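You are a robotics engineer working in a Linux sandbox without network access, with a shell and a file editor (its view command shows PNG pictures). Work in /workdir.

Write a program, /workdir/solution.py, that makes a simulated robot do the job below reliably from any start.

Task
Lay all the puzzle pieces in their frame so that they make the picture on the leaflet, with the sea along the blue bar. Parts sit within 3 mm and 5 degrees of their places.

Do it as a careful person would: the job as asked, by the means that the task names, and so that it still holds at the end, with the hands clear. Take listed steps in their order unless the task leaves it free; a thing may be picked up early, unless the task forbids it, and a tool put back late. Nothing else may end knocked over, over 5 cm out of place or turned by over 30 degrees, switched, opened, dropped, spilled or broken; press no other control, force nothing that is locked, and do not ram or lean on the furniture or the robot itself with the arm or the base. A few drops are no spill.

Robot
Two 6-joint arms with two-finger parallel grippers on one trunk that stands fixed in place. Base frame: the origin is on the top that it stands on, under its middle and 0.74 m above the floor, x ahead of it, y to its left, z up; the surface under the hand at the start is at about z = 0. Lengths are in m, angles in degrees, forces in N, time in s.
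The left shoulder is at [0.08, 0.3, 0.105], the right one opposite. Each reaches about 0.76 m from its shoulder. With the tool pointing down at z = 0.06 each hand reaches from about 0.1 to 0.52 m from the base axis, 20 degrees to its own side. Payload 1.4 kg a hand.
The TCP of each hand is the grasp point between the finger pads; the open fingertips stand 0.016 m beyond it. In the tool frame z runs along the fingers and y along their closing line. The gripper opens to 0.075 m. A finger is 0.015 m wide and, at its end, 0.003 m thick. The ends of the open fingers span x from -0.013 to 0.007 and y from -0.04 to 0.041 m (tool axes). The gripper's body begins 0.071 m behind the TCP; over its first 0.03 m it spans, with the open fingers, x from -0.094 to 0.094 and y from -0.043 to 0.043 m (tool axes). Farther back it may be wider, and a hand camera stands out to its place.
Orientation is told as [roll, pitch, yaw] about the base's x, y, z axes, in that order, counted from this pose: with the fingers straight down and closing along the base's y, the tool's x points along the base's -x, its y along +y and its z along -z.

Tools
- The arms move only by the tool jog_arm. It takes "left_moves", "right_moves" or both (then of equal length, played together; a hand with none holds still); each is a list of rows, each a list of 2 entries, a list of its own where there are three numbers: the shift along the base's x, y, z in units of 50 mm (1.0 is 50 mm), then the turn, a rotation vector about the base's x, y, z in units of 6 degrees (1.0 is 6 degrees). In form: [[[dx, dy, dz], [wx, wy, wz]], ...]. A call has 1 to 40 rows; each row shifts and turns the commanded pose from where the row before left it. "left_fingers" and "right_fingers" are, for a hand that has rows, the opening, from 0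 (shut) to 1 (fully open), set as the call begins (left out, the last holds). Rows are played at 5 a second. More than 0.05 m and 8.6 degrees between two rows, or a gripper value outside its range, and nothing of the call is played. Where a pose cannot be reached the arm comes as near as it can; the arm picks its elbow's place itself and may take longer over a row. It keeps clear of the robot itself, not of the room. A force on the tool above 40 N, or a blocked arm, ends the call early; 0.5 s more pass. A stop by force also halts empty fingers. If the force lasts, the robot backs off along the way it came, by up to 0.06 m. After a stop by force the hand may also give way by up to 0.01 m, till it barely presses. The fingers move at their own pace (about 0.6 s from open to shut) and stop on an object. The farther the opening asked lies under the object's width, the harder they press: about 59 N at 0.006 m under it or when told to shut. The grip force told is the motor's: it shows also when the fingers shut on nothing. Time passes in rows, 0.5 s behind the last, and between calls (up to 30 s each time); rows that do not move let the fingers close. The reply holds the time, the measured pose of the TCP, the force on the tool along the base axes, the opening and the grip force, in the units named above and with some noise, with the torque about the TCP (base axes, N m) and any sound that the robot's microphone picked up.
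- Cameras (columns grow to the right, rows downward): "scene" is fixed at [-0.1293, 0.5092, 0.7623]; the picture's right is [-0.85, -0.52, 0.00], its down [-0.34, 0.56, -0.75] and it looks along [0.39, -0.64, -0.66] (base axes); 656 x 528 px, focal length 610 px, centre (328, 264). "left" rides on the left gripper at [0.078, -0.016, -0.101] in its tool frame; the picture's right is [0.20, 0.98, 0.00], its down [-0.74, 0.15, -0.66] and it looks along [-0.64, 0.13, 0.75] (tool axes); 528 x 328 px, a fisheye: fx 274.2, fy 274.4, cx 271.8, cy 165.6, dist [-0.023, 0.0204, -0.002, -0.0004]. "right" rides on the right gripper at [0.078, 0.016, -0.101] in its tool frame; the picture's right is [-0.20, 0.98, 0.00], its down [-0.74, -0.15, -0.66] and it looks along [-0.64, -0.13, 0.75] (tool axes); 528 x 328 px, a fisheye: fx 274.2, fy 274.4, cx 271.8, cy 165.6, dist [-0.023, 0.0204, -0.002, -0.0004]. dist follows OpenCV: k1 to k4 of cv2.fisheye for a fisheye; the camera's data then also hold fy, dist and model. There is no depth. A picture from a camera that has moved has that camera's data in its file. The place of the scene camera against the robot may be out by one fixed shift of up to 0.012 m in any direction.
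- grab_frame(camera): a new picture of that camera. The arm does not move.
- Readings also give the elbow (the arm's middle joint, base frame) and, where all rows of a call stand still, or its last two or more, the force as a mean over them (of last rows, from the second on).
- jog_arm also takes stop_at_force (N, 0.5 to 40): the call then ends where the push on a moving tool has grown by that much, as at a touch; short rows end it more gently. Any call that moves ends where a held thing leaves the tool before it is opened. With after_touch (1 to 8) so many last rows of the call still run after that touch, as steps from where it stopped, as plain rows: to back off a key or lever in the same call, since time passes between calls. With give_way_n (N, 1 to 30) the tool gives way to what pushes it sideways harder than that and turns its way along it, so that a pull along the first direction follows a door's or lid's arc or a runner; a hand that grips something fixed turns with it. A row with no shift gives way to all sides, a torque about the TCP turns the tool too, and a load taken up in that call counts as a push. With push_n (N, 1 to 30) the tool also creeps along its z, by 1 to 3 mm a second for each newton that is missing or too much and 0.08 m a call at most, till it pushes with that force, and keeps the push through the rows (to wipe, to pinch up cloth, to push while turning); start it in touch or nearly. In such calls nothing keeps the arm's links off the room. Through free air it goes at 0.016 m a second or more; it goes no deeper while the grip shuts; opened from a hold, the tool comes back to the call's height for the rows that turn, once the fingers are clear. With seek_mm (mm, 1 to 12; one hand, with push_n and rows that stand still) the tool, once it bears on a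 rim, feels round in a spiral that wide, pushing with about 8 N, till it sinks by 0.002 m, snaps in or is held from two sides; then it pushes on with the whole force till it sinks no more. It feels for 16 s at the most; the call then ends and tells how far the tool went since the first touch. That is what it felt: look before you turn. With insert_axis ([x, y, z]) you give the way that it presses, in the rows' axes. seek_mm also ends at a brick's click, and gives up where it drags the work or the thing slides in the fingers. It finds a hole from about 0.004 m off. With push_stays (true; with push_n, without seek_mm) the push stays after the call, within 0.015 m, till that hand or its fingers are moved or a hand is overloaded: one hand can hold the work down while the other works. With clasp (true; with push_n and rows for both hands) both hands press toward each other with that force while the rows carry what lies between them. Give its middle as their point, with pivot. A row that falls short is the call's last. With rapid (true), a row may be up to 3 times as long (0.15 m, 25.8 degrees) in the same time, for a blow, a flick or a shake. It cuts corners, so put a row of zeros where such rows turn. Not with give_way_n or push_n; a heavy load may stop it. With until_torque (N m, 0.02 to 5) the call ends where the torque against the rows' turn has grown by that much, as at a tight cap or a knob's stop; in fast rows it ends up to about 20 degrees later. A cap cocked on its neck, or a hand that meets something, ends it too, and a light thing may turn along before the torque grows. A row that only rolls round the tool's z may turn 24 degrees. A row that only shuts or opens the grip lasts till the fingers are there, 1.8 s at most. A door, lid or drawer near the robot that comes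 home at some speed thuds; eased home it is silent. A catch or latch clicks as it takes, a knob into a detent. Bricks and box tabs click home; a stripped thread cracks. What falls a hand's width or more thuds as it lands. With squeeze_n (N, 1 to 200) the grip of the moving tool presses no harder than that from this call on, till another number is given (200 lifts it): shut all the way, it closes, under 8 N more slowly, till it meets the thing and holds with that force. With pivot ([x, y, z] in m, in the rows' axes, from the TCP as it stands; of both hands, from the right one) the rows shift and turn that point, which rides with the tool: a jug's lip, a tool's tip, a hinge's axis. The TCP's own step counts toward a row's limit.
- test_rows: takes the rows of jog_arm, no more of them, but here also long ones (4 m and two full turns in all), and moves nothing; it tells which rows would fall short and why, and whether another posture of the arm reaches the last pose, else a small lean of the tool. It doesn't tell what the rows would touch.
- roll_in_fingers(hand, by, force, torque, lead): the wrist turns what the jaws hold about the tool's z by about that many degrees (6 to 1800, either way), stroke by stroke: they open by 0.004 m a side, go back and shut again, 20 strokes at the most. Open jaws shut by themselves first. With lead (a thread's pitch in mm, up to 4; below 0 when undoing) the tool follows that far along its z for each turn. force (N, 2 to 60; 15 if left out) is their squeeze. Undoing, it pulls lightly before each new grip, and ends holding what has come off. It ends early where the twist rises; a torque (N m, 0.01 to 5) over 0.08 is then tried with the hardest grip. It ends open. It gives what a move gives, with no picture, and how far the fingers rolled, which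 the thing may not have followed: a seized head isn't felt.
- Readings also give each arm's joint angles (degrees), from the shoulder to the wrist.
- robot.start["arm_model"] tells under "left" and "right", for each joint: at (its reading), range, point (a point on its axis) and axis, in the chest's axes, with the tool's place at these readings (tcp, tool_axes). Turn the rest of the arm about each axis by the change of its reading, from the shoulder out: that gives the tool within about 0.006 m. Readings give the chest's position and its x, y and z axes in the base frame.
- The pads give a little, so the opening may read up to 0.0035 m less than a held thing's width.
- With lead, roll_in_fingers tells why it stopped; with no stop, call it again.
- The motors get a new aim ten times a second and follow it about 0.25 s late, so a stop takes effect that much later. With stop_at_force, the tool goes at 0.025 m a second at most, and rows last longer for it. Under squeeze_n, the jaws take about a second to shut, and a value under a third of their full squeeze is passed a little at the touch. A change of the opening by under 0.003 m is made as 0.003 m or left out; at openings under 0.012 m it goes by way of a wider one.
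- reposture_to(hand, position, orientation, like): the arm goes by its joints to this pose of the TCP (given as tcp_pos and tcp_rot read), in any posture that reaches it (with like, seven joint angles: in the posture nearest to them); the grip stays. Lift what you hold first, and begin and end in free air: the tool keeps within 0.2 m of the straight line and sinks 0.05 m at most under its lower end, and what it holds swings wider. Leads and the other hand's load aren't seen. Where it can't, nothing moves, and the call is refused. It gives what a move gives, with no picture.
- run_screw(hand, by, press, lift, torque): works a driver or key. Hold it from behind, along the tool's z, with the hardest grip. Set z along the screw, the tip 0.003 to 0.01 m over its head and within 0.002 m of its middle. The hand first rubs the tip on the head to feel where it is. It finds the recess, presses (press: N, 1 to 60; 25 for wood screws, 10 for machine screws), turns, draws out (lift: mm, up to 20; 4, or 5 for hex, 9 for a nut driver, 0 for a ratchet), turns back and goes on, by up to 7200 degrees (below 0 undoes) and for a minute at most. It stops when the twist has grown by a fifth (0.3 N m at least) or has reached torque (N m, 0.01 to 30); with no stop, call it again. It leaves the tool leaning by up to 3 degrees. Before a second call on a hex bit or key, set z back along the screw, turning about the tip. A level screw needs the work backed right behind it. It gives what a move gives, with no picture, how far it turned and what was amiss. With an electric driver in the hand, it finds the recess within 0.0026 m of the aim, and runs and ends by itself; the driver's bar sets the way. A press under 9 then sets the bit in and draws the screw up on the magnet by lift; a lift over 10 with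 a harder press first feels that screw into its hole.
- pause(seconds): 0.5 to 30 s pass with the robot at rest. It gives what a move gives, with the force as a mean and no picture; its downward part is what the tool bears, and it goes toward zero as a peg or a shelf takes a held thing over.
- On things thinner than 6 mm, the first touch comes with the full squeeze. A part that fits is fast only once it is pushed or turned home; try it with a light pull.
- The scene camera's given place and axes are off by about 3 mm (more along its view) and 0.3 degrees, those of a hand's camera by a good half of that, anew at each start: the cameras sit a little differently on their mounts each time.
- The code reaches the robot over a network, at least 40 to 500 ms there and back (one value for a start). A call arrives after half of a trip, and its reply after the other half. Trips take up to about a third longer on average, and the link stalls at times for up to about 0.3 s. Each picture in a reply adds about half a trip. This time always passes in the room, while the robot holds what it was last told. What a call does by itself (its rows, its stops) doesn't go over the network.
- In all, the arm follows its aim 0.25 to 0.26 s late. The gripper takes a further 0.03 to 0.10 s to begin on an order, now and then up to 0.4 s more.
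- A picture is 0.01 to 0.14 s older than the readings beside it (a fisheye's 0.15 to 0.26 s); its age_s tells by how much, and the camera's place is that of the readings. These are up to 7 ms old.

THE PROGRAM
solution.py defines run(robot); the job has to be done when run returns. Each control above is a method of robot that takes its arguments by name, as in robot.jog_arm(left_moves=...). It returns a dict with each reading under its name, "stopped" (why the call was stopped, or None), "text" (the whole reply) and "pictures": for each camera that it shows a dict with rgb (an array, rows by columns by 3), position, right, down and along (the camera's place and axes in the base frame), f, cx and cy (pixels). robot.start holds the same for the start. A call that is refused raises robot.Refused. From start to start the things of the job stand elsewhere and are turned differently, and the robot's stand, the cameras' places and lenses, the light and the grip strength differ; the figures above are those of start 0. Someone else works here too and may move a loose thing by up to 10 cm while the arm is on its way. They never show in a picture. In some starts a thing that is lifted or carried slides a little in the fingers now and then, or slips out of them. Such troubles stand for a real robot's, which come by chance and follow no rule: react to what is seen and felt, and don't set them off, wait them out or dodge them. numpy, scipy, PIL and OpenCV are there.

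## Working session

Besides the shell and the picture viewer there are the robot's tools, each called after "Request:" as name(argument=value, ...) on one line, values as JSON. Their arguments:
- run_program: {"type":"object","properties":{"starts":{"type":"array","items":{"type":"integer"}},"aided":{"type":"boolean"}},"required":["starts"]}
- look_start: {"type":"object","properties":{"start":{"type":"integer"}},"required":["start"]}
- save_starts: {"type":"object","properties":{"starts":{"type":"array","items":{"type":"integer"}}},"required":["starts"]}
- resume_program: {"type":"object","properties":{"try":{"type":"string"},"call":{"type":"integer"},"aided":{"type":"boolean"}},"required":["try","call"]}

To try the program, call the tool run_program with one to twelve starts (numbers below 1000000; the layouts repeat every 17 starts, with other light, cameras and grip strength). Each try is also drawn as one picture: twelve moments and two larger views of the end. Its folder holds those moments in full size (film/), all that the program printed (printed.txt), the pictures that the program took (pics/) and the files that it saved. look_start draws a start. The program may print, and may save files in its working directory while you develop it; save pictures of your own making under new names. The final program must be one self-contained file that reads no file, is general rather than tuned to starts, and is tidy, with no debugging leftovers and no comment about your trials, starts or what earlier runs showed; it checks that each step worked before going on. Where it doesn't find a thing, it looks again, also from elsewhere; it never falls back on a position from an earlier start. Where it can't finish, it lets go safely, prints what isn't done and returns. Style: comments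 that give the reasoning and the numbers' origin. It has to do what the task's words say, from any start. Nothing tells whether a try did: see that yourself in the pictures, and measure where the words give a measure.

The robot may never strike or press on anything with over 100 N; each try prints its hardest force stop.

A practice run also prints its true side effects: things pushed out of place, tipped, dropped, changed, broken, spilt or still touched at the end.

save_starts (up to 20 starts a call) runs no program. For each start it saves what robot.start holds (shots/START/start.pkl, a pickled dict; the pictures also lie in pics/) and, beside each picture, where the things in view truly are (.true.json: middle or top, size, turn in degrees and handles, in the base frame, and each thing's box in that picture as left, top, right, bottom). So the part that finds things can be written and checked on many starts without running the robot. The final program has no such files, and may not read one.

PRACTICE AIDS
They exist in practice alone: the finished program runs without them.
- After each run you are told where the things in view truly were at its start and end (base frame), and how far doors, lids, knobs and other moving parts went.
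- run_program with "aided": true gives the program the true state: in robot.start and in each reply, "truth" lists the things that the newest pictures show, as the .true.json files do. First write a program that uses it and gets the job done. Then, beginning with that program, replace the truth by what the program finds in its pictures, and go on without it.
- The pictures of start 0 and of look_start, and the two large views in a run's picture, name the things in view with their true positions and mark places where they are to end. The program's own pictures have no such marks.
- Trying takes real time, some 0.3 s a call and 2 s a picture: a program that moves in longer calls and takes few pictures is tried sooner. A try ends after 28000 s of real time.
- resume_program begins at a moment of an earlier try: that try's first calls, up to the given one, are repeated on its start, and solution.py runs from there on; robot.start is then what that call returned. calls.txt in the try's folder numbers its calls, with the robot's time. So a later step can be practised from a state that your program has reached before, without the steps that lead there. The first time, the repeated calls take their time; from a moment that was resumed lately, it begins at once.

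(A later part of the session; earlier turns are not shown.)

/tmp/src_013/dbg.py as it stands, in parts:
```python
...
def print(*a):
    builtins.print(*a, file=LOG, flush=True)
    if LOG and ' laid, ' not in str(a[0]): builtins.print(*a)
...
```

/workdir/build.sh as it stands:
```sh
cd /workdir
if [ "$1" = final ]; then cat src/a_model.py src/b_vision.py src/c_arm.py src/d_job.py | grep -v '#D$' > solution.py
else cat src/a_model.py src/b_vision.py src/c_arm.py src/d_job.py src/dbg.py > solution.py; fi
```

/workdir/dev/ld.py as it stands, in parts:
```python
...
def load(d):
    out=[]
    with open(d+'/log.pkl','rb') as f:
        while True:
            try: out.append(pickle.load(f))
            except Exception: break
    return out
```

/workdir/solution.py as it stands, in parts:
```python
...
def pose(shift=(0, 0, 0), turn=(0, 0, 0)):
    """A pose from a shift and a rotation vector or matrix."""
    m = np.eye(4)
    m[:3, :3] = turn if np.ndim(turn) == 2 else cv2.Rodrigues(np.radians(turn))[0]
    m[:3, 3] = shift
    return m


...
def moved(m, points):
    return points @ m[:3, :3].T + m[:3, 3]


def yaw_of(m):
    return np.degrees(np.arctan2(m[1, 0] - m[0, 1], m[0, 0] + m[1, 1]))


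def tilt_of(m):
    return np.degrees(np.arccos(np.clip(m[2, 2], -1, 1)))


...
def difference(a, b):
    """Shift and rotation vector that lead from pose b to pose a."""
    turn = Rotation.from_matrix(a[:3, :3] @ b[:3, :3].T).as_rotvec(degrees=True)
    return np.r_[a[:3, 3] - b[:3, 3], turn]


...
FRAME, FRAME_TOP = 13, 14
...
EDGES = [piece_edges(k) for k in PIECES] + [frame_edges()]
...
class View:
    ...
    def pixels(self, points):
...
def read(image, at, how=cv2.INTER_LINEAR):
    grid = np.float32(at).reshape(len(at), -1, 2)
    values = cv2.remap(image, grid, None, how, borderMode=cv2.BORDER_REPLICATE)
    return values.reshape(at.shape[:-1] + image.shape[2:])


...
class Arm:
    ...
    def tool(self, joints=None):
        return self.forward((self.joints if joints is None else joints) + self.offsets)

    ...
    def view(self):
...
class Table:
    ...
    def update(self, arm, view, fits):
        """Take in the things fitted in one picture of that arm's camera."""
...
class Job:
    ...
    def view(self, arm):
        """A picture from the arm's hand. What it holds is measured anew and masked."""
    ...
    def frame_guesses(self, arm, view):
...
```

```bash
cd /workdir && python3 -c "
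from PIL import Image, ImageDraw
ns=(132,136,143,147,152,158,164,169)
ns=(103,110,116,122,126,132,136,143,147)
m=Image.new('RGB',(1584,984))
for i,n in enumerate(ns):
    im=Image.open(f'runs/016_start1014/pics/{n}_left.png').convert('RGB'); ImageDraw.Draw(im).text((5,5),str(n),fill=(255,255,0))
    m.paste(im,((i%3)*528,(i//3)*328))
m.save('/tmp/m.png')
"; sed -n 85,150p runs/016_start1014/calls.txt | tr '\n' ';'
```

```text
85 146.8 s test_rows;86 147.2 s test_rows;87 147.5 s test_rows;88 147.8 s test_rows;89 153.4 s jog_arm;90 153.7 s grab_frame;91 155.8 s jog_arm;92 156.1 s test_rows;93 157.1 s reposture_to;94 164.1 s jog_arm;95 164.3 s grab_frame;96 167.2 s grab_frame;97 174.0 s test_rows;98 175.0 s reposture_to;99 177.4 s jog_arm;100 177.6 s grab_frame;101 180.1 s test_rows;102 181.1 s reposture_to;103 183.8 s jog_arm;104 184.1 s grab_frame;105 186.9 s grab_frame;106 195.9 s test_rows;107 196.9 s reposture_to;108 199.7 s jog_arm;109 200.0 s grab_frame;110 203.3 s test_rows;111 204.3 s reposture_to;112 207.3 s jog_arm;113 207.5 s grab_frame;114 210.7 s grab_frame;115 218.9 s test_rows;116 219.8 s reposture_to;117 222.6 s jog_arm;118 222.9 s grab_frame;119 225.5 s test_rows;120 226.5 s reposture_to;121 229.4 s jog_arm;122 229.7 s grab_frame;123 232.6 s grab_frame;124 240.9 s test_rows;125 241.9 s reposture_to;126 244.7 s jog_arm;127 245.0 s grab_frame;128 248.0 s grab_frame;129 258.7 s test_rows;130 259.7 s reposture_to;131 261.0 s jog_arm;132 261.3 s grab_frame;133 264.1 s grab_frame;134 274.1 s test_rows;135 275.0 s reposture_to;136 276.4 s jog_arm;137 276.7 s grab_frame;138 278.9 s grab_frame;139 288.4 s test_rows;140 289.4 s reposture_to;141 290.8 s jog_arm;142 291.0 s grab_frame;143 293.7 s grab_frame;144 303.8 s reposture_to;145 309.4 s jog_arm;146 310.9 s jog_arm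;147 312.9 s jog_arm;148 314.5 s jog_arm;149 315.5 s reposture_to;150 321.7 s jog_arm;
```

View /tmp/m.png

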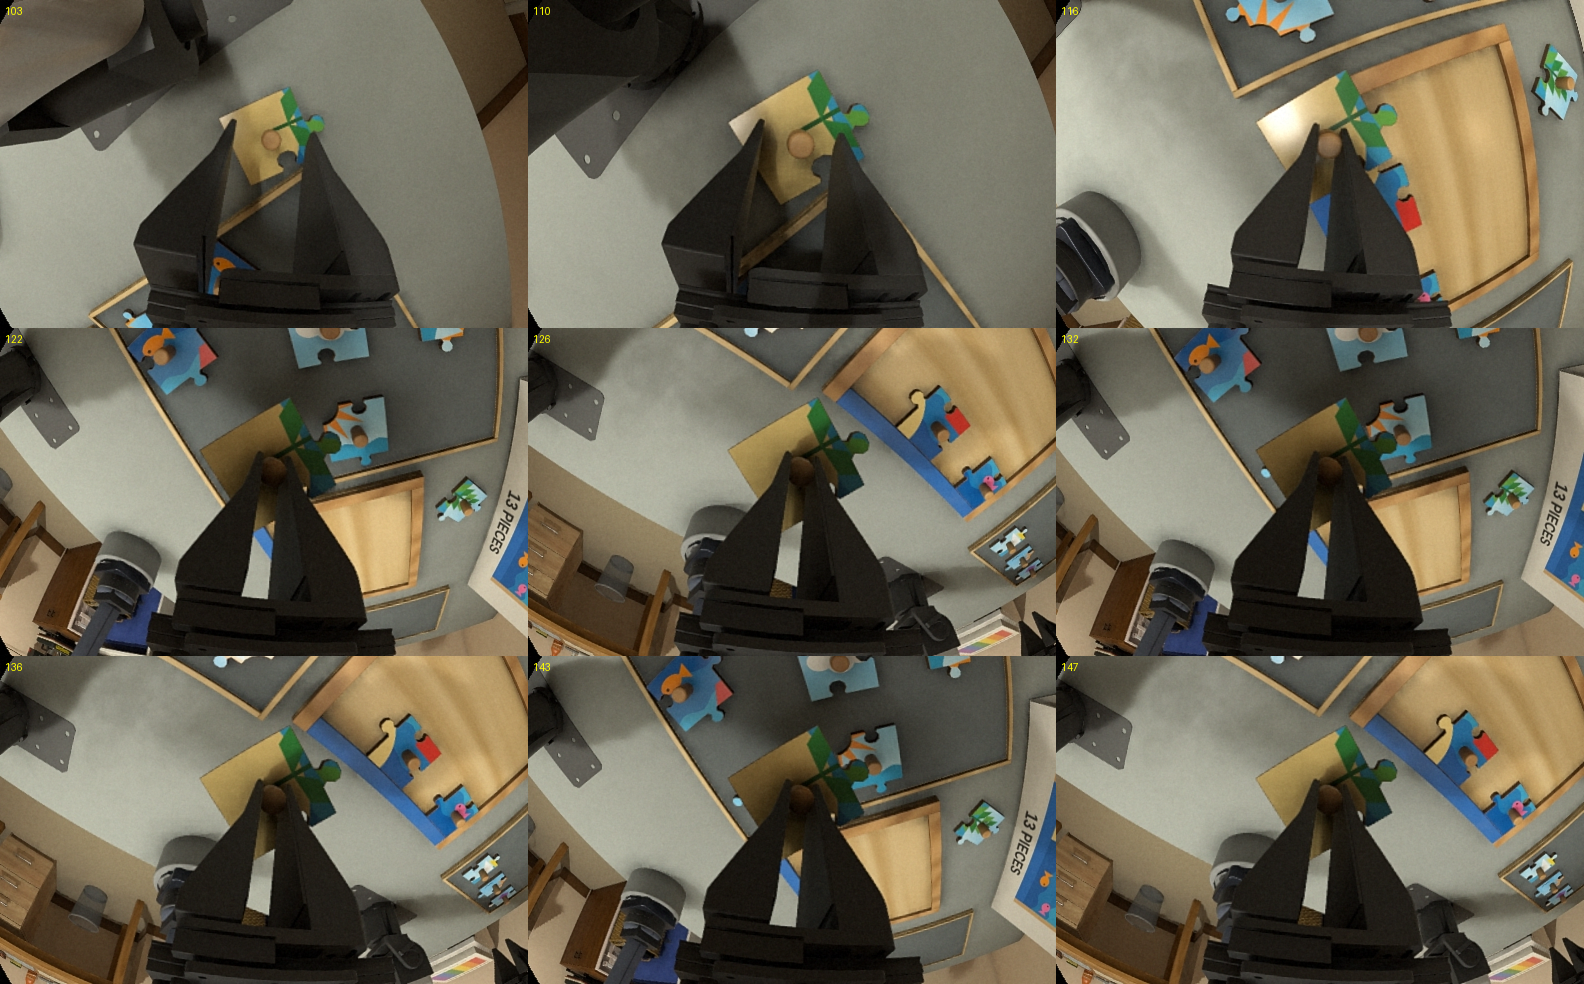

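```bash
cd /workdir && bash build.sh && cat src/b_vision.py && cat dev/replay.py | head -60
```

```text
# -------------------------------------------------------------------- seeing

# RGB to brightness, blue-to-orange and green-to-pink, as a rotation.
OPPONENT = np.float32(unit(np.array([(1, 1, 1), (1, 0, -1), (1, -2, 1)]))).T

# A fitted group of things: its pose and that pose's covariance, and for each
# member its pose in the group, the share of its edges in sight and the share of
# those that were found; score is that last share for the whole group.
Fit = namedtuple("Fit", "pose covariance places seen found score")


class View:
    """A picture, its camera's pose, and a mask of what the hand hides in it."""

    def __init__(self, picture, camera):
        self.lens, self.camera = picture, camera
        self.image = cv2.GaussianBlur(np.float32(picture["rgb"]), (0, 0), 0.5) @ OPPONENT
        self.hidden = np.ones(self.image.shape[:2], np.uint8)
        self.hidden[3:-3, 3:-3] = 0

    def pixels(self, points):
        lens = self.lens
        local = (points - self.camera[:3, 3]) @ self.camera[:3, :3]
        if lens.get("model") == "fisheye":
            r = np.hypot(local[..., 0], local[..., 1]) + 1e-9
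            angle = np.minimum(np.arctan2(r, local[..., 2]), 1.6)
            scale = angle * np.polyval([*lens["dist"][::-1], 1], angle ** 2) / r
        else:
            scale = 1 / np.maximum(local[..., 2], 1)
        focal = (lens["f"], lens.get("fy", lens["f"]))
        return local[..., :2] * scale[..., None] * focal + (lens["cx"], lens["cy"])

    def cover(self, mask, points, margin=1):
        """Mark the convex hull of the points in the mask."""
        hull = cv2.convexHull(np.int32(np.round(self.pixels(points))))
        cv2.fillConvexPoly(mask, hull, 1)
        cv2.polylines(mask, [hull], True, 1, 2 * margin)

    def plan(self, grid, z):
        """The picture laid on the plane at height z, and where that shows nothing."""
        at = self.pixels(np.dstack([grid, np.full(grid.shape[:2], z)]))
        return read(self.image, at), read(self.hidden, at, cv2.INTER_NEAREST) > 0

    def find_edges(self, model, reach):
        """Search across each edge, up to reach pixels either way, for its colour step.

        Gives the pixels found, the edges' normals there and a quality from 0 to 1.
        """
        at = self.pixels(model.points)
        along = unit(self.pixels(model.points + 0.1 * model.ways) - at)
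        right = along[:, ::-1] * (-1, 1)
        offsets = np.arange(-reach - 1, reach + 1.1, 0.5)
        line = at[:, None] + right[:, None] * offsets[:, None]
        profile = sum(read(self.image, line + i * along[:, None], cv2.INTER_CUBIC)
                      for i in (-1, 0, 1)) / 3
        steps, offsets = profile[:, :-4] - profile[:, 4:], offsets[2:-2]
        size = norm(steps, axis=2)
        # Behind a wall that faces away lies ground of any brightness: go by hue there.
        away = np.cross(model.ways, self.camera[:3, 3] - model.points)[:, 2] > 0
        weights = np.where((model.walls & away)[:, None], (0.3, 1, 1), 1)
        alike = (unit(steps * weights[:, None])
                 * unit(model.steps @ OPPONENT * weights)[:, None]).sum(2)
        quality = (alike * size / (size + 15) * np.exp(-0.5 * (offsets / reach) ** 2))[:, 1:-1]
        quality *= (size[:, 1:-1] >= size[:, :-2]) & (size[:, 1:-1] > size[:, 2:])
        rows, best = np.arange(len(at)), quality.argmax(1)
        a, b, c = (size[rows, best + i] for i in range(3))
        offset = offsets[best + 1] + 0.25 * np.clip((a - c) / (a - 2 * b + c - 1e-6), -1, 1)
        return at + right * offset[:, None], right, quality[rows, best]

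    def fit(self, guess, places, spread, reaches, loose=False, models=EDGES):
        """Fit a group of things, given as {thing: pose in the group}, to the picture.

        spread is how far the guess may be out (3 shifts, 3 turns); reaches are the
        search widths, coarse to fine. With loose, each piece may sit off its place by
        its play. A last unknown takes up the blur that makes bright rims look larger.
        """
        things = list(places)
        play = [(1, 1, 1.2) if loose and k != FRAME else (1e-3,) * 3 for k in things]
        prior = np.diag(np.r_[spread, np.ravel(play), 0.1] ** -2.0)
        x = np.zeros(len(prior))
        owner = np.concatenate([np.full(len(models[k].points), i) for i, k in enumerate(things)])
        member = np.eye(len(things))[owner]

        def arrange():
            group = guess @ pose(x[:3], x[3:6])
            own = {k: pose((dx, dy, 0)) @ places[k] @ flat(0, 0, 0, turn)
                   for k, (dx, dy, turn) in zip(things, x[6:-1].reshape(-1, 3))}
            return group, own, joined(
                models[k]._replace(points=moved(group @ m, models[k].points),
                                   ways=models[k].ways @ (group @ m)[:3, :3].T)
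                for k, m in own.items())

        group, own, model = arrange()
        for reach in reaches:
            hidden = self.hidden.copy()
            for k in things:
                if k in PIECES:
                    self.cover(hidden, moved(group @ own[k], KNOB))
            target, normal, quality = self.find_edges(model, reach)
            seen = read(hidden, self.pixels(model.points), cv2.INTER_NEAREST) == 0
            quality *= seen & (quality > 0.25) & (read(hidden, target, cv2.INTER_NEAREST) == 0)
            noise = max(reach / 4, 0.4)

            def misses(points):
                return ((self.pixels(points) - target) * normal).sum(1) + x[-1] * model.walls

            for _ in range(3):
                miss = misses(model.points)
                slope = np.stack([misses(model.points + 0.1 * axis) - miss
                                  for axis in group[:3, :3].T], 1) / 0.1
                local = moved(inv(group), model.points)
                lever = local - np.array([own[k][:3, 3] for k in things])[owner]
                single = np.c_[slope[:, :2], np.radians(np.cross(lever, slope)[:, 2])]
                jacobian = np.c_[slope, np.radians(np.cross(local, slope)),
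                                 (member[:, :, None] * single[:, None]).reshape(len(miss), -1),
                                 model.walls]
                # Neighbouring points share pixels, so each counts as a third.
                weighted = jacobian.T * quality / (1 + (miss / noise) ** 2) ** 2 / noise ** 2 / 3
                covariance = inv(weighted @ jacobian + prior)
                x -= covariance @ (weighted @ miss + prior @ x)
                group, own, model = arrange()
        found = (quality > 0) & (abs(misses(model.points)) < 0.8)
        axes = np.kron(np.eye(2), group[:3, :3])
        return Fit(group, axes @ covariance[:6, :6] @ axes.T, own,
                   dict(zip(things, seen @ member / member.sum(0))),
                   dict(zip(things, found @ member / np.maximum(seen @ member, 1))),
                   found.sum() / max(seen.sum(), 1))


def read(image, at, how=cv2.INTER_LINEAR):
    grid = np.float32(at).reshape(len(at), -1, 2)
    values = cv2.remap(image, grid, None, how, borderMode=cv2.BORDER_REPLICATE)
    return values.reshape(at.shape[:-1] + image.shape[2:])


def camera_of(picture):
    axes = np.array([picture["right"], picture["down"], picture["along"]]).T
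    return pose(np.multiply(picture["position"], 1000), Rotation.from_matrix(axes).as_matrix())


def table_grid(cell, centre=(0, 0), radius=np.inf):
    """Grid points around centre, on the part of the table that the arms reach."""
    low = np.maximum(np.subtract(centre, radius), (-120, -860))
    high = np.minimum(np.add(centre, radius), (640, 860))
    return np.dstack(np.meshgrid(*(np.arange(a, b, cell) for a, b in zip(low, high))))


def hue(colours):
    """The colour's direction, fading out for greys: glare and shade hardly change it."""
    return unit(colours[..., 1:], 8 + 0.06 * colours[..., :1])


class Finder:
    """Rough search of a whole picture for pieces and frame, at any turn."""

    CELL = 2.5      # with 8 degree steps, a rim 35 mm out is at most one cell off
    TURNS = np.arange(0, 360, 8)
    RADIUS = 17     # cells that hold the largest piece

    def __init__(self):
        cells = np.dstack(np.mgrid[-self.RADIUS:self.RADIUS + 1, -self.RADIUS:self.RADIUS + 1])
        self.disc = norm(cells, axis=2) <= self.RADIUS + 0.5
        self.cells = cells[self.disc]
        self.kinds = [(k, turn) for k in range(SUN) for turn in self.TURNS] + [(SUN, 0)]
        templates = np.float32([self.template(*kind) for kind in self.kinds])
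        self.weights = norm(templates[..., :6], axis=2) + norm(templates[..., 6:], axis=2)
        self.weights /= self.weights.sum(1, keepdims=True)
        self.templates = templates.reshape(len(templates), -1)

    def template(self, k, turn):
        """Per cell: the colour gradient of the piece's edges (6 values) and its hue (2)."""
        axes, model = euler("z", turn)[:2, :2], EDGES[k]
        x, y = np.int32(np.round(model.points[:, :2] @ axes.T / self.CELL)).T + self.RADIUS
        left = (model.ways[:, :2] @ axes.T)[:, ::-1] * (-1, 1)
        steps = unit(model.steps @ OPPONENT * (0.5, 1, 1))
        gradient = np.zeros(self.disc.shape + (6,))
        np.add.at(gradient, (y, x), (left[:, :, None] * steps[:, None]).reshape(-1, 6) / len(x))
        rim = (OUTLINES[k] @ axes.T / self.CELL + self.RADIUS) * 16
        inside = cv2.fillPoly(np.zeros(self.disc.shape), [np.int32(rim)], 1, shift=4)[self.disc]
        inside *= norm(self.cells, axis=1) * self.CELL > KNOB_RADIUS + 2
        colours = print_colour(self.cells[:, ::-1] * self.CELL @ axes + middle(k)) @ OPPONENT
        return np.c_[gradient[self.disc], 0.4 * hue(colours) * inside[:, None] / inside.sum()]

    def pieces(self, view, centre=(0, 0), radius=np.inf, z=10):
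        """Likely places of pieces, best first, each with its guesses (score, piece, pose)."""
        grid = table_grid(self.CELL / 2, centre, radius)
        image, hidden = view.plan(grid, z)
        image = cv2.GaussianBlur(image, (0, 0), 1.2)
        dimmed = image * np.float32((0.5, 1, 1))
        gradient = unit(np.dstack([np.gradient(dimmed, axis=1), np.gradient(dimmed, axis=0)]), 3)
        features = (np.dstack([gradient, hue(image)]) * ~hidden[..., None])[::2, ::2]
        grid, shown = grid[::2, ::2], np.float32(~hidden[::2, ::2])
        # Only places with the colour of wood at the height of a knob's top are tried.
        top, covered = view.plan(grid, z + KNOB_HEIGHT - 3)
        busy = cv2.blur(norm(features[..., :6], axis=2), (15, 15)) > 0.2
        spots = np.argwhere((hue(top)[..., 0] > 0.3) & busy & ~covered)
        border = [(self.RADIUS, self.RADIUS)] * 2
        features, shown = np.pad(features, border + [(0, 0)]), np.pad(shown, border)
        scores = np.zeros((len(spots), len(self.kinds)), np.float32)
        for i in range(0, len(spots), 500):
            rows, columns = (spots[i:i + 500, None] + self.cells + self.RADIUS).transpose(2, 0, 1)
            scores[i:i + 500] = (features[rows, columns].reshape(len(rows), -1) @ self.templates.T
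                                 / np.maximum(shown[rows, columns] @ self.weights.T, 0.7))
        best, places = scores.max(1), []
        while len(places) < 30 and best.max(initial=0) > 0.4:
            distance = norm(spots - spots[best.argmax()], axis=1) * self.CELL
            near, guesses = np.flatnonzero(distance < 10), {}
            for kind in np.argsort(-scores[near].max(0))[:30]:
                (k, turn), spot = self.kinds[kind], near[scores[near, kind].argmax()]
                place = flat(*grid[tuple(spots[spot])], z, turn)
                guesses.setdefault(k, (scores[spot, kind], k, place))
            places.append(list(guesses.values())[:3])
            best[distance < 25] = 0
        return places

    def aslant(self, view, k, centre):
        """The likeliest poses near centre of piece k, if it lies on top of other things.

        With one side up on a knob it slants by up to 35 degrees.
        """
        slants = [(0, 0, 0), *(euler("z", way) @ (24, 0, 0) for way in range(0, 360, 45))]
        guesses, turned = [], copy(view)
        for x, y in table_grid(45, centre, 45.1).reshape(-1, 2):
            for slant in slants:
                plane = pose((x, y, 24), slant)
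                turned.camera = inv(plane) @ view.camera
                guesses += [(score, plane @ place) for found in self.pieces(turned, (0, 0), 65, 0)
                            for score, j, place in found if j == k]
        return [place for _, place in sorted(guesses, key=lambda guess: -guess[0])[:8]]

    @staticmethod
    def frames(view, centre=(0, 0), radius=np.inf):
        """Up to four likely poses of the frame, best first: wood, with a blue bar, on grey."""
        cell, half = 4, 44
        grid = table_grid(cell, centre, radius)
        image, hidden = view.plan(grid, FRAME_TOP)
        hues = np.pad(hue(image)[..., 0] * ~hidden, half)
        scores, guesses = [], []
        for turn in range(0, 360, 3):
            template = np.zeros((2 * half + 1,) * 2, np.float32)
            for sides, value in ((np.add(FRAME_OUTER, (-12, -12, 12, 12)), -1), (FRAME_OUTER, 2),
                                 (FRAME_INNER, 0.5), (BLUE_BAR, -4)):
                corners = box(*sides) @ euler("z", turn)[:2, :2].T / cell + half
                cv2.fillPoly(template, [np.int32(corners * 16)], value, shift=4)
            scores.append(cv2.matchTemplate(hues, template, cv2.TM_CCORR) / abs(template).sum())
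        best, turns = np.max(scores, 0), 3 * np.argmax(scores, 0)
        while len(guesses) < 4 and best.max() > 0.25:
            at = np.unravel_index(best.argmax(), best.shape)
            place = flat(*grid[at], FRAME_TOP, turns[at])
            # The leaflet has these colours too, but not these edges.
            fit = view.fit(place, {FRAME: np.eye(4)}, (6, 6, 6, 2, 2, 3), (10, 6, 3, 2))
            guesses.append((best[at] + fit.score, place))
            debug("  frame?", place[:2, 3], turns[at], np.array([best[at], fit.score, fit.seen[FRAME]])) #D
            best[norm(grid - grid[at], axis=2) < 130] = 0
        return [place for _, place in sorted(guesses, key=lambda guess: -guess[0])]


# replay a recorded run through its own solution.py, collecting lay data
import sys, pickle, os, numpy as np, io, contextlib
os.environ['OMP_NUM_THREADS']='1'
d=sys.argv[1]
def it(d):
    with open(d+'/log.pkl','rb') as f:
        while True:
            try: yield pickle.load(f)
            except EOFError: return
class R:
    class Refused(Exception): pass
    def __init__(s): s.g=it(d); s.start=next(s.g)[2]; s.n=0
    def __getattr__(s,n):
        def f(**k):
            m,kk,o=next(s.g); s.n+=1
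            assert m==n,(s.n,m,n)
            return o
        return f
src=open(d+'/solution.py').read().split('# ---- development only')[0]
G={'__name__':'sol'}; exec(src,G)
import traceback; G['traceback']=traceback
out=[]; r=R()
def debug(*a):
    t=str(a[0]); L=sys._getframe(1).f_locals
    if t.startswith('  try') or t.startswith('  IN'):
        job,arm=L['self'],L['arm']; F=np.linalg.inv(L['frame'])
        out.append(dict(kind='IN' if 'IN' in t else 'try',n=r.n,k=L['k'],attempt=L['attempt'],dips=L['dips'],piece=F@L['piece'],cam=F@arm.tool()@arm.mount,tool=F@arm.tool(),laid=dict(job.laid),arm=arm.name,
            pic=L['view'].lens if L['dips'] else None, width=arm.width))
    elif t.startswith('  BLOCKED'): out[-1]['kind']='BLOCKED'
    elif t.startswith('  laid?'):
        out.append(dict(kind='laid',n=r.n,k=L['k'],piece=L['place'],free=np.linalg.inv(L['frame'])@L['free'].pose,cam=np.linalg.inv(L['frame'])@L['view'].camera,laid=dict(L['self'].laid)))
G['debug']=debug
try:
    with contextlib.redirect_stdout(io.StringIO()): G['run'](r)
except (AssertionError,StopIteration) as e: print('diverged',e)
pickle.dump(out,open(d+'/lay.pkl','wb')); print(d,r.n,len(out))
```

Request:
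run_program(starts=[1014])

```text
start 1014: the program ran to its end; ended at 314 s after 152 calls; force stops 0; side effects: none; picture: runs/017_start1014/film.png
truly, at the start (base frame, m): puzzle frame middle [0.316, -0.1, 0.007], turned -90.0 degrees; puzzle piece middle [0.169, 0.327, 0.012], turned -12.0 degrees; puzzle piece middle [0.379, -0.389, 0.018], turned -37.0 degrees; puzzle piece middle [0.247, 0.214, 0.018], turned -169.0 degrees; puzzle piece middle [0.356, -0.548, 0.018], turned 129.0 degrees; puzzle piece middle [0.477, -0.05, 0.012], turned -138.0 degrees; puzzle piece middle [0.251, -0.362, 0.018], turned 6.0 degrees; puzzle piece middle [0.461, 0.184, 0.018], turned -91.0 degrees; puzzle piece middle [0.356, 0.092, 0.018], turned -4.0 degrees; puzzle piece middle [0.356, 0.19, 0.018], turned -6.0 degrees; puzzle piece middle [0.248, -0.547, 0.018], turned 5.0 degrees; puzzle piece middle [0.243, -0.449, 0.018], turned 4.0 degrees; puzzle piece middle [0.252, 0.092, 0.018], turned 0.0 degrees; round sun piece middle [0.392, 0.27, 0.018], turned -175.0 degrees; first puzzle tray middle [0.356, 0.19, 0.006], turned -90.0 degrees; second puzzle tray middle [0.347, -0.444, 0.006], turned -87.0 degrees
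truly, at the end (base frame, m): puzzle frame middle [0.316, -0.1, 0.007], turned -90.0 degrees; puzzle piece middle [0.173, 0.335, 0.012], turned -14.0 degrees; puzzle piece middle [0.261, -0.065, 0.02], turned -90.0 degrees; puzzle piece middle [0.247, 0.214, 0.018], turned -169.0 degrees; puzzle piece middle [0.261, -0.178, 0.02], turned -90.0 degrees; puzzle piece middle [0.477, -0.05, 0.012], turned -138.0 degrees; puzzle piece middle [0.251, -0.362, 0.018], turned 6.0 degrees; puzzle piece middle [0.461, 0.184, 0.018], turned -91.0 degrees; puzzle piece middle [0.356, 0.092, 0.018], turned -4.0 degrees; puzzle piece middle [0.356, 0.19, 0.018], turned -6.0 degrees; puzzle piece middle [0.248, -0.547, 0.018], turned 5.0 degrees; puzzle piece middle [0.243, -0.449, 0.018], turned 4.0 degrees; puzzle piece middle [0.252, 0.092, 0.018], turned 0.0 degrees; round sun piece middle [0.392, 0.27, 0.018], turned -175.0 degrees; second puzzle tray middle [0.347, -0.444, 0.006], turned -87.0 degrees; first puzzle tray middle [0.356, 0.19, 0.006], turned -90.0 degrees
piece 0: the frame is not seen clearly
frame: no view of the frame
frame: no view of the frame
frame: no view of the frame
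frame: no view of the frame
frame: no view of the frame
frame: no view of the frame
frame: no view of the frame
frame: no view of the frame
frame: no view of the frame
frame: no view of the frame
frame: no view of the frame
frame: no view of the frame
frame: no view of the frame
frame: no view of the frame
frame: no view of the frame
frame: no view of the frame
not done: pieces [0, 2, 4, 5, 6, 7, 8, 9, 10, 11, 12] are not in place
real 356 cpu 116 calls 152 clock 314.1
```

```bash
cd /workdir && grep -n "" runs/017_start1014/debug.txt | sed -n '1,22p' | cut -c1-200; grep -n "piece 3 laid" runs/017_start1014/debug.txt; awk '/piece 3 laid/{f=1} f' runs/017_start1014/debug.txt | head -60 | cut -c1-230
```

```text
1:[0 0] mount left [-1.62  0.33  0.11  0.12  0.02 -0.1 ] {'hand': np.float64(0.7534246575342466)}
2:[0 0] mount right [ 2.29 -0.05 -2.29 -0.09  0.    0.09] {'hand': np.float64(0.8356164383561644)}
3:[0 0]   frame? [ 316. -100.] 270 [0.53 0.92 1.  ]
4:[0 0]   frame? [ 512. -192.] 102 [0.34 0.15 1.  ]
5:[0 0]   frame? [ 280. -720.] 294 [0.29 0.22 1.  ]
6:[0 0]   frame? [348. 704.] 144 [0.26 0.09 0.65]
7:[2 16]   go l [200. 520. 120.] err [-2.9   2.   -0.9  -0.15  0.69 -0.73] dq [ 0.28  0.49 -0.26  0.26  0.51 -1.01] 
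8:[5 20]   go r [273.22 -57.93 120.  ] err [-3.12 -0.17 -2.3  -0.5   0.06  0.42] dq [ 0.52 -0.12  0.61 -0.12 -0.33 -0.1 ] 
9:[6 20]   frame? [322.1 -86.1] 273 [0.35 1.   0.64]
10:[6 20]   frame [321.37 -88.88  16.41] [-86.92   2.55   0.64   1.     1.  ] [0.08 0.13 0.16]
11:[8 27]   go r [ 200. -520.  120.] err [-5.94 -2.01 -2.28 -0.43  1.41  0.34] dq [-0.32  0.04  0.55 -0.22 -1.42  0.66] 
12:[9 27]   test [array([ 27.18, -28.67,  57.46, -28.79,  -0.  ,  41.11]), array([-53.89,  29.69,  -2.39, -27.3 ,  -0.  ,  46.98])] 28 left hand would fall short: row 9, 10, 11, 12, 13, 14, 15 (row 9:
13:[10 27]   test [array([ 29.58, -30.31,  58.22, -27.92,  -0.  ,  48.71]), array([-53.17,  28.33,  -0.33, -28.01,  -0.  ,  56.26])] 28 left hand would fall short: row 9, 10, 11, 12, 13, 14, 15 (row 9
14:[11 27]   test [array([ -6.61, -29.51,  57.85, -28.35,  -0.  , -45.1 ]), array([-65.37,  27.51,   0.92, -28.43,  -0.  , -61.55])] 33 left hand would fall short: row 13, 14, 15, 16, 17, 18, 19 (row 
15:[12 27]   test [array([-16.72, -14.97,  53.71, -27.2 ,   7.97, -34.18]), array([-70.45,  35.34,  -7.36, -20.14,  11.63, -55.66])] 32 left hand would fall short: row 12, 13, 14, 15, 16 (row 12: the 
16:[13 27]   test [array([ -8.89, -31.27,  58.66, -27.38,  -0.  , -52.83]), array([-65.84,  25.95,   3.23, -29.18,  -0.  , -71.07])] 34 left hand would fall short: row 14, 15, 16, 17, 18, 19, 20 (row 
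17:[14 27]   test [array([ 44.79, -19.14,  56.4 , -27.01,  -9.59,  42.64]), array([-47.26,  33.84,  -4.98, -21.83, -12.14,  59.59])] 30 left hand would fall short: row 10, 11, 12, 13, 14, 15, 16 (row 
18:[15 27]   test [array([-20.96, -17.7 ,  55.5 , -27.11,   9.09, -39.9 ]), array([-71.5 ,  31.87,  -1.87, -24.07,  12.71, -64.75])] 34 left hand would fall short: row 13, 14, 15, 16, 17, 18, 19 (row 
19:[16 27]   test [array([ 40.59, -16.2 ,  54.53, -27.17,  -8.51,  36.86]), array([-48.44,  37.21, -10.37, -18.02, -10.92,  50.68])] 28 left hand would fall short: row 9, 10, 11, 12, 13, 14, 15 (row 9
20:[17 27]   test [array([ 48.87, -22.56,  58.38, -26.61, -10.59,  48.57]), array([-46.33,  30.3 ,   0.55, -25.84, -13.09,  68.84])] 30 left hand would fall short: row 9, 10, 11, 12, 13, 14, 15, 16, 1
21:[18 27]   test [array([-25.1 , -20.89,  57.43, -26.83,  10.13, -45.75]), array([-72.27,  28.25,   3.68, -28.15,  13.49, -74.2 ])] 34 left hand would fall short: row 13, 14, 15, 16, 17, 18, 19 (row 
22:[19 27]   test [array([ 31.73, -32.18,  59.05, -26.87,  -0.  ,  56.56]), array([-52.6 ,  26.84,   1.92, -28.76,  -0.  ,  65.69])] 28 left hand would fall short: row 8, 9, 10, 11, 12, 13, 14, 15 (ro
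87:piece 3 laid, 0.3 mm from its place
piece 3 laid, 0.3 mm from its place
[76 128]   go r [ 200. -520.  120.] err [-3.34 -1.13 -0.78 -0.46  0.66 -0.67] dq [-0.3  -0.21  0.41 -0.23 -0.8  -0.37] 
[79 135]   go l [168.28 316.13  75.  ] err [-1.38  0.87 -1.4   0.3   0.92 -0.12] dq [ 0.07  0.68  0.26 -0.03  0.01 -0.21] 
[80 135]   look 0:0.98 off [-0.    0.02  0.02  0.02  0.05  0.02]
[81 135]   test [array([ 31.53, -31.22,  59.59, -28.43,  -0.05,  60.34]), array([-51.97,  25.42,   3.96, -29.45,  -0.05,  72.75])] 33 left hand would fall short: row 15, 16, 17, 18, 19 (row 15: the arm would meet the robot's body;
[82 135]   test [array([ 52.53, -26.63,  61.45, -27.64, -12.06,  58.58]), array([-45.13,  23.65,  10.42, -33.12, -14.02,  85.79])] 35 left hand would fall short: row 16, 17, 18, 19, 20 (row 16: the arm would meet the robot's body;
[83 135]   test [array([ 63.11, -14.07,  60.23, -28.4 , -19.3 ,  45.72]), array([-40.24,  27.01,  10.75, -33.48, -25.71,  80.03])] 36 left hand would fall short: row 16, 17, 18, 19 (row 16: the arm would meet the robot's body; sho
[84 135]   test [array([ 33.11, -33.4 ,  60.51, -27.17,  -0.05,  68.77]), array([-51.71,  23.79,   6.34, -30.19,  -0.05,  82.49])] 34 left hand would fall short: row 16, 17, 18, 19, 20 (row 16: the arm would meet the robot's body;
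[85 135]   test [array([-10.29, -10.32,  51.34, -28.64,   6.43, -27.13]), array([-67.81,  40.56, -15.95, -14.08,   9.15, -40.55])] 24 left hand would fall short: row 5, 6, 7, 8 (row 5: the arm would meet the robot's body; short by
[86 135] PICK 0 left [169.99 321.09   5.73] q [-24.61  -2.01  50.8  -26.72  13.95 -30.76] lean 26
[87 144]   go l [172.79 316.6   25.16] err [-0.43  1.2  -0.13 -0.16  0.21  0.44] dq [ 0.65  0.    0.03  0.02 -0.13 -0.29] X
[88 144]   knob miss [-0.73  0.51 -0.86] 0.97
[90 147] LAY 0 left [249.3  -12.55  13.99] q [-73.94  42.15 -13.28 -12.92  20.73 -52.33]
[92 155]   go l [246.64 -15.91  75.  ] err [-2.12 -2.8  -2.49  0.23  0.16 -0.83] dq [-0.48  0.48 -0.2  -0.16  0.01 -0.39] 
[93 155]   grip 0 [ 0.04  0.33  0.09 -0.31  0.43 -0.84] [-4.49  0.42 19.  ] 0.95 11.6
[93 155]   frame [ 311.04 -103.07   16.94] [-93.03   3.47   0.51   0.56   0.5 ] [0.47 0.32 0.73]
piece 0: the frame is not seen clearly
frame: no view of the frame
[94 155]   frame? [ 500. -112.] 90 [0.34 0.36 1.  ]
[94 155]   frame? [ 528. -240.] 108 [0.27 0.14 1.  ]
[94 155]   frame? [348. 704.] 144 [0.26 0.09 0.65]
[94 155]   frame? [ 276. -716.] 294 [0.26 0.23 1.  ]
frame: no view of the frame
[97 169]   go l [307.13 137.13 120.  ] err [ 0.66  1.92 -0.18 -0.12 -0.04  0.28] dq [ 0.4  -0.22  0.27 -0.16 -0.06 -0.12] 
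[98 169]   grip 0 [-0.3   0.11  0.42 -0.6  -0.39 -0.54] [-4.78  0.53 19.42] 0.73 11.6
[98 169]   look 2:0.99 7:0.99 4:0.91 off [ 0.    0.76  0.35  0.66 -1.4   1.42]
[101 176]   go l [195.61  22.54 120.  ] err [-0.37  0.87 -0.36  0.28 -0.32  0.21] dq [-0.22 -0.01  0.16  0.02  0.39  0.44] 
[102 176]   grip 0 [-0.37  0.08  0.74 -0.13  0.49 -0.05] [-5.15  0.61 20.16] 0.62 11.6
[102 176]   look  off [ 0.    0.76  0.35  0.66 -1.4   1.42]
[102 176]   frame? [ 307.24 -120.59] 267 [0.35 0.91 0.58]
frame: no view of the frame
[103 176]   frame? [ 500. -112.] 90 [0.32 0.23 1.  ]
[103 176]   frame? [348. 704.] 144 [0.26 0.09 0.66]
[103 176]   frame? [ 528. -244.] 108 [0.26 0.18 1.  ]
[103 176]   frame? [ 276. -716.] 294 [0.26 0.23 1.  ]
frame: no view of the frame
[106 191]   go l [307.13 137.13 120.  ] err [ 0.42  1.53 -1.8   0.24 -0.15  0.4 ] dq [ 0.12 -0.03  0.49 -0.41  0.28  0.28] 
[107 191]   grip 0 [ 0.49 -0.14 -0.97  0.68  0.08  0.02] [-4.66  0.47 19.19] 0.73 11.6
[107 191]   look 2:0.99 7:0.99 4:0.92 off [-0.05  0.84  0.39  0.71 -1.78  1.64]
[110 198]   go l [195.61  22.54 120.  ] err [-1.93  0.48 -0.92  0.03 -0.24  0.45] dq [-0.44 -0.19  0.46 -0.32  0.24  0.89] 
[111 198]   grip 0 [-1.42  0.28  3.1  -5.45  3.44 -2.5 ] [-6.07  0.76 22.29] 0.63 11.6
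[111 198]   look  off [-0.05  0.84  0.39  0.71 -1.78  1.64]
[111 198]   frame? [ 305.67 -120.98] 267 [0.35 0.91 0.59]
frame: no view of the frame
[112 198]   frame? [ 500. -112.] 90 [0.32 0.23 1.  ]
[112 198]   frame? [348. 704.] 144 [0.26 0.08 0.65]
[112 198]   frame? [ 528. -244.] 108 [0.26 0.19 1.  ]
[112 198]   frame? [ 276. -716.] 294 [0.26 0.23 1.  ]
frame: no view of the frame
[115 213]   go l [307.13 137.13 120.  ] err [ 0.48  0.76 -0.86  0.03 -0.13  0.65] dq [ 0.12  0.01  0.2  -0.29  0.11  0.53] 
[116 213]   grip 0 [ 1.38 -0.38 -2.92  6.1  -3.79  2.72] [-4.69  0.38 19.37] 0.73 11.6
[116 213]   look 2:0.99 7:0.99 4:0.90 off [-0.06  0.87  0.39  0.72 -1.99  1.75]
[119 219]   go l [195.61  22.54 120.  ] err [-1.79 -0.48 -2.06 -0.02 -0.02  0.06] dq [-0.35 -0.02  0.49 -0.5   0.01  0.41] 
[120 219]   grip 0 [-0.55  0.13  1.11 -0.9   0.57 -0.36] [-5.25  0.51 20.47] 0.66 11.6
[120 219]   look  off [-0.06  0.87  0.39  0.72 -1.99  1.75]
[120 219]   frame? [ 305.82 -117.94] 267 [0.34 0.91 0.59]
frame: no view of the frame
[121 219]   frame? [ 500. -112.] 90 [0.32 0.23 1.  ]
[121 219]   frame? [348. 704.] 144 [0.26 0.11 0.65]
[121 219]   frame? [ 528. -244.] 108 [0.26 0.18 1.  ]
```

```bash
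cd /workdir && cat > dev/upto.py <<'EOF'
# replay a recorded run through its own solution.py up to the n-th see_frame call at/after call N
import sys, pickle, os, io, contextlib, traceback
os.environ['OMP_NUM_THREADS']='1'
import numpy as np
def it(d):
    with open(d+'/log.pkl','rb') as f:
        while True:
            try: yield pickle.load(f)
            except EOFError: return
class R:
    class Refused(Exception): pass
    def __init__(s,d): s.g=it(d); s.start=next(s.g)[2]; s.n=0
    def __getattr__(s,n):
        def f(**k):
            m,kk,o=next(s.g); s.n+=1
            assert m==n,(s.n,m,n)
            return o
        return f
class Stop(BaseException): pass
def upto(d,N,method='see_frame'):
    src=open(d+'/solution.py').read().split('# ---- development only')[0]
    G={'__name__':'sol'}; exec(src,G); G['traceback']=traceback; G['debug']=lambda *a:None
    r=R(d); old=getattr(G['Job'],method); got=[]
    def new(*a,**k):
        if r.n>=N: got.extend(a); raise Stop
        return old(*a,**k)
    setattr(G['Job'],method,new)
    try:
        with contextlib.redirect_stdout(io.StringIO()): G['run'](r)
    except Stop: pass
    setattr(G['Job'],method,old)
    return G,got
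EOF
cat > /tmp/t1.py <<'EOF'
import sys; sys.path.insert(0,'dev')
from upto import *
import cv2
np.set_printoptions(precision=2,suppress=True,linewidth=200)
G,(job,arm,view)=upto('runs/017_start1014',93)
globals().update({k:v for k,v in G.items() if not k.startswith('__')})
places={FRAME:np.eye(4),**job.laid}
res=[]
for g in job.frame_guesses(arm,view):
    fit=view.fit(g,places,(6,6,6,2,2,3),(10,6,3)); fit=view.fit(fit.pose,places,(3,3,3,1,1,1),(3,2),loose=True)
    print(g[:3,3],round(yaw_of(g),1),'->',fit.pose[:3,3],round(yaw_of(fit.pose),1),round(tilt_of(fit.pose),1),round(fit.score,2)); res.append(fit)
rng=np.random.default_rng(0); rr=[]
for i in range(60):
    g=job.table[FRAME]@pose(rng.normal(0,10,3),rng.normal(0,3,3))
    fit=view.fit(g,places,(6,6,6,2,2,3),(10,6,3)); fit=view.fit(fit.pose,places,(3,3,3,1,1,1),(3,2),loose=True); rr.append(fit)
rr.sort(key=lambda f:-f.score)
for fit in rr[:6]: print(fit.pose[:3,3],round(yaw_of(fit.pose),1),round(tilt_of(fit.pose),1),round(fit.score,2), difference(fit.pose,job.table[FRAME]))
im=cv2.resize(view.lens['rgb'],None,fx=3,fy=3,interpolation=cv2.INTER_CUBIC).copy()
for P,c in ((job.table[FRAME],(255,0,0)),(rr[0].pose,(0,255,0))):
    for k,m in places.items():
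        for p in view.pixels(moved(P@m,EDGES[k].points)): cv2.circle(im,(int(p[0]*3+1),int(p[1]*3+1)),1,c,-1)
cv2.imwrite('/tmp/m.png',im[...,::-1])
EOF
python3 /tmp/t1.py; nproc
```

```text
[306.47 -95.76  13.99] -89.2 -> [308.51 -95.28  13.16] -90.2 0.3 0.11
[298.36 -87.87  13.99] -89.2 -> [297.97 -88.67  14.19] -89.4 0.0 0.09
[ 298.58 -103.87   13.99] -89.2 -> [ 300.76 -103.78   16.86] -89.5 1.4 0.12
[ 314.58 -103.64   13.99] -89.2 -> [ 311.04 -103.07   16.94] -93.0 3.5 0.5
[314.35 -87.64  13.99] -89.2 -> [312.19 -90.45  17.92] -92.3 4.1 0.44
[302.33 -90.74  32.47] -95.7 1.4 0.61 [-4.13  5.02 18.48  0.25  1.43 -6.45]
[311.05 -90.16  18.06] -95.9 1.7 0.59 [ 4.58  5.6   4.07 -0.18 -1.67 -6.73]
[ 315.53 -109.78    5.29] -95.3 5.5 0.51 [  9.07 -14.02  -8.7    0.36  -5.51  -6.13]
[ 311.33 -102.16   18.65] -94.0 2.0 0.48 [ 4.87 -6.41  4.66  1.97 -0.32 -4.83]
[ 304.33 -106.58   27.89] -90.1 6.3 0.47 [ -2.13 -10.83  13.9    6.2    0.78  -0.91]
[305.74 -98.32  12.04] -96.9 8.7 0.45 [-0.73 -2.57 -1.95 -1.67 -8.55 -7.69]
2
```

View /tmp/m.png

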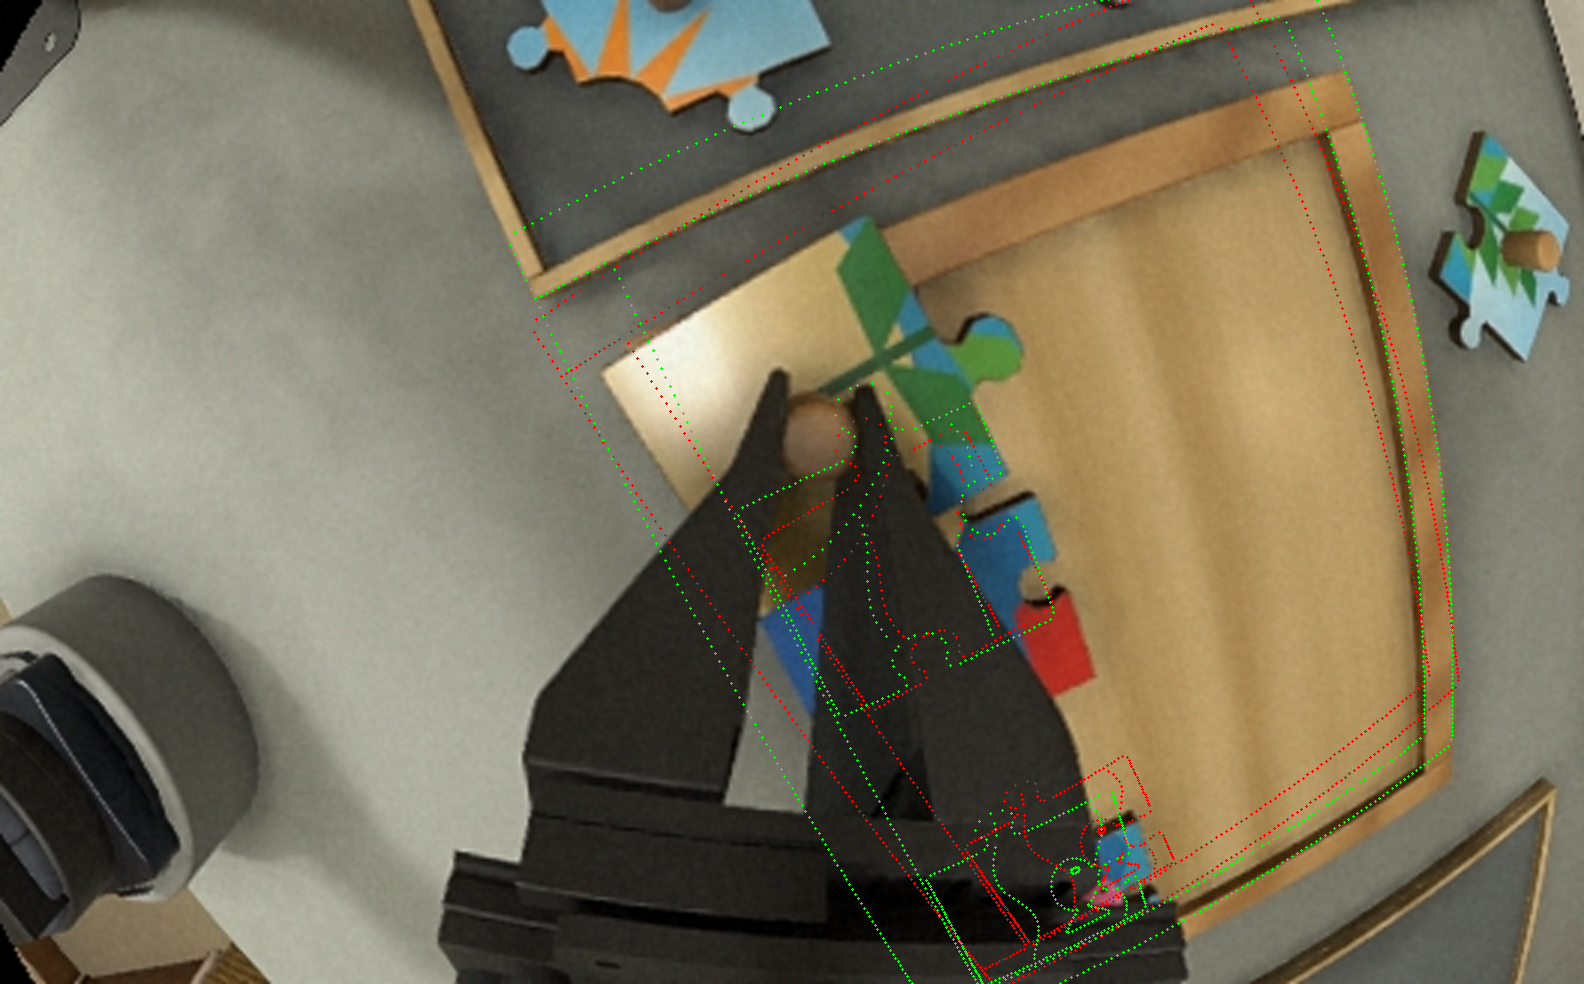

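```bash
cd /workdir && ls -d runs/014* && cat > dev/mkF.py <<'EOF'
# collect the first frame view of the first lays of a recorded run
import sys; sys.path.insert(0,'dev')
from upto import *
d=sys.argv[1]
src=open(d+'/solution.py').read().split('# ---- development only')[0]
G={'__name__':'sol'}; exec(src,G); G['traceback']=traceback; G['debug']=lambda *a:None
r=R(d); old=G['Job'].see_frame; out=[]
def new(job,arm,view):
    f=sys._getframe(1); laid=dict(job.laid); tool=arm.tool()
    p=old(job,arm,view)
    if f.f_code.co_name=='lay' and f.f_locals['attempt']==0:
        out.append(dict(d=d,n=r.n,pic=view.lens,cam=view.camera,hidden=view.hidden,laid=laid,tool=tool,pose=p,score=job.frame_score))
        if len(out)==5: raise Stop
    return p
G['Job'].see_frame=new
try:
    with contextlib.redirect_stdout(io.StringIO()): G['run'](r)
except Stop: pass
pickle.dump(out,open(d+'/F.pkl','wb')); print(d,len(out),[round(o['score'],2) for o in out])
EOF
ls -d runs/014_start* | timeout 570 xargs -P2 -n1 python3 dev/mkF.py
```

```text
runs/014_start102
runs/014_start110
runs/014_start117
runs/014_start121
runs/014_start136
runs/014_start137
runs/014_start139
runs/014_start141
runs/014_start146
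runs/014_start148
runs/014_start149
runs/014_start152
runs/014_start102 5 [np.float64(0.99), np.float64(0.94), np.float64(0.81), np.float64(0.81), np.float64(0.91)]
runs/014_start110 5 [np.float64(0.91), np.float64(0.99), np.float64(0.92), np.float64(0.88), np.float64(0.97)]
runs/014_start117 5 [np.float64(1.0), np.float64(0.95), np.float64(0.98), np.float64(0.99), np.float64(0.84)]
runs/014_start136 5 [np.float64(0.81), np.float64(0.93), np.float64(0.87), np.float64(0.85), np.float64(0.86)]
runs/014_start121 5 [np.float64(0.97), np.float64(0.92), np.float64(0.94), np.float64(0.87), np.float64(0.86)]
runs/014_start137 5 [np.float64(0.96), np.float64(0.97), np.float64(0.99), np.float64(0.95), np.float64(0.89)]
runs/014_start139 5 [np.float64(0.96), np.float64(0.85), np.float64(0.87), np.float64(0.9), np.float64(0.87)]
runs/014_start141 5 [np.float64(0.94), np.float64(0.99), np.float64(0.91), np.float64(0.93), np.float64(0.94)]
runs/014_start146 5 [np.float64(0.98), np.float64(0.93), np.float64(0.91), np.float64(0.97), np.float64(0.9)]
runs/014_start148 5 [np.float64(0.99), np.float64(0.96), np.float64(0.93), np.float64(0.98), np.float64(0.88)]
runs/014_start149 5 [np.float64(0.99), np.float64(0.99), np.float64(0.92), np.float64(0.94), np.float64(0.9)]
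runs/014_start152 5 [np.float64(0.99), np.float64(0.98), np.float64(0.87), np.float64(0.93), np.float64(0.88)]
```

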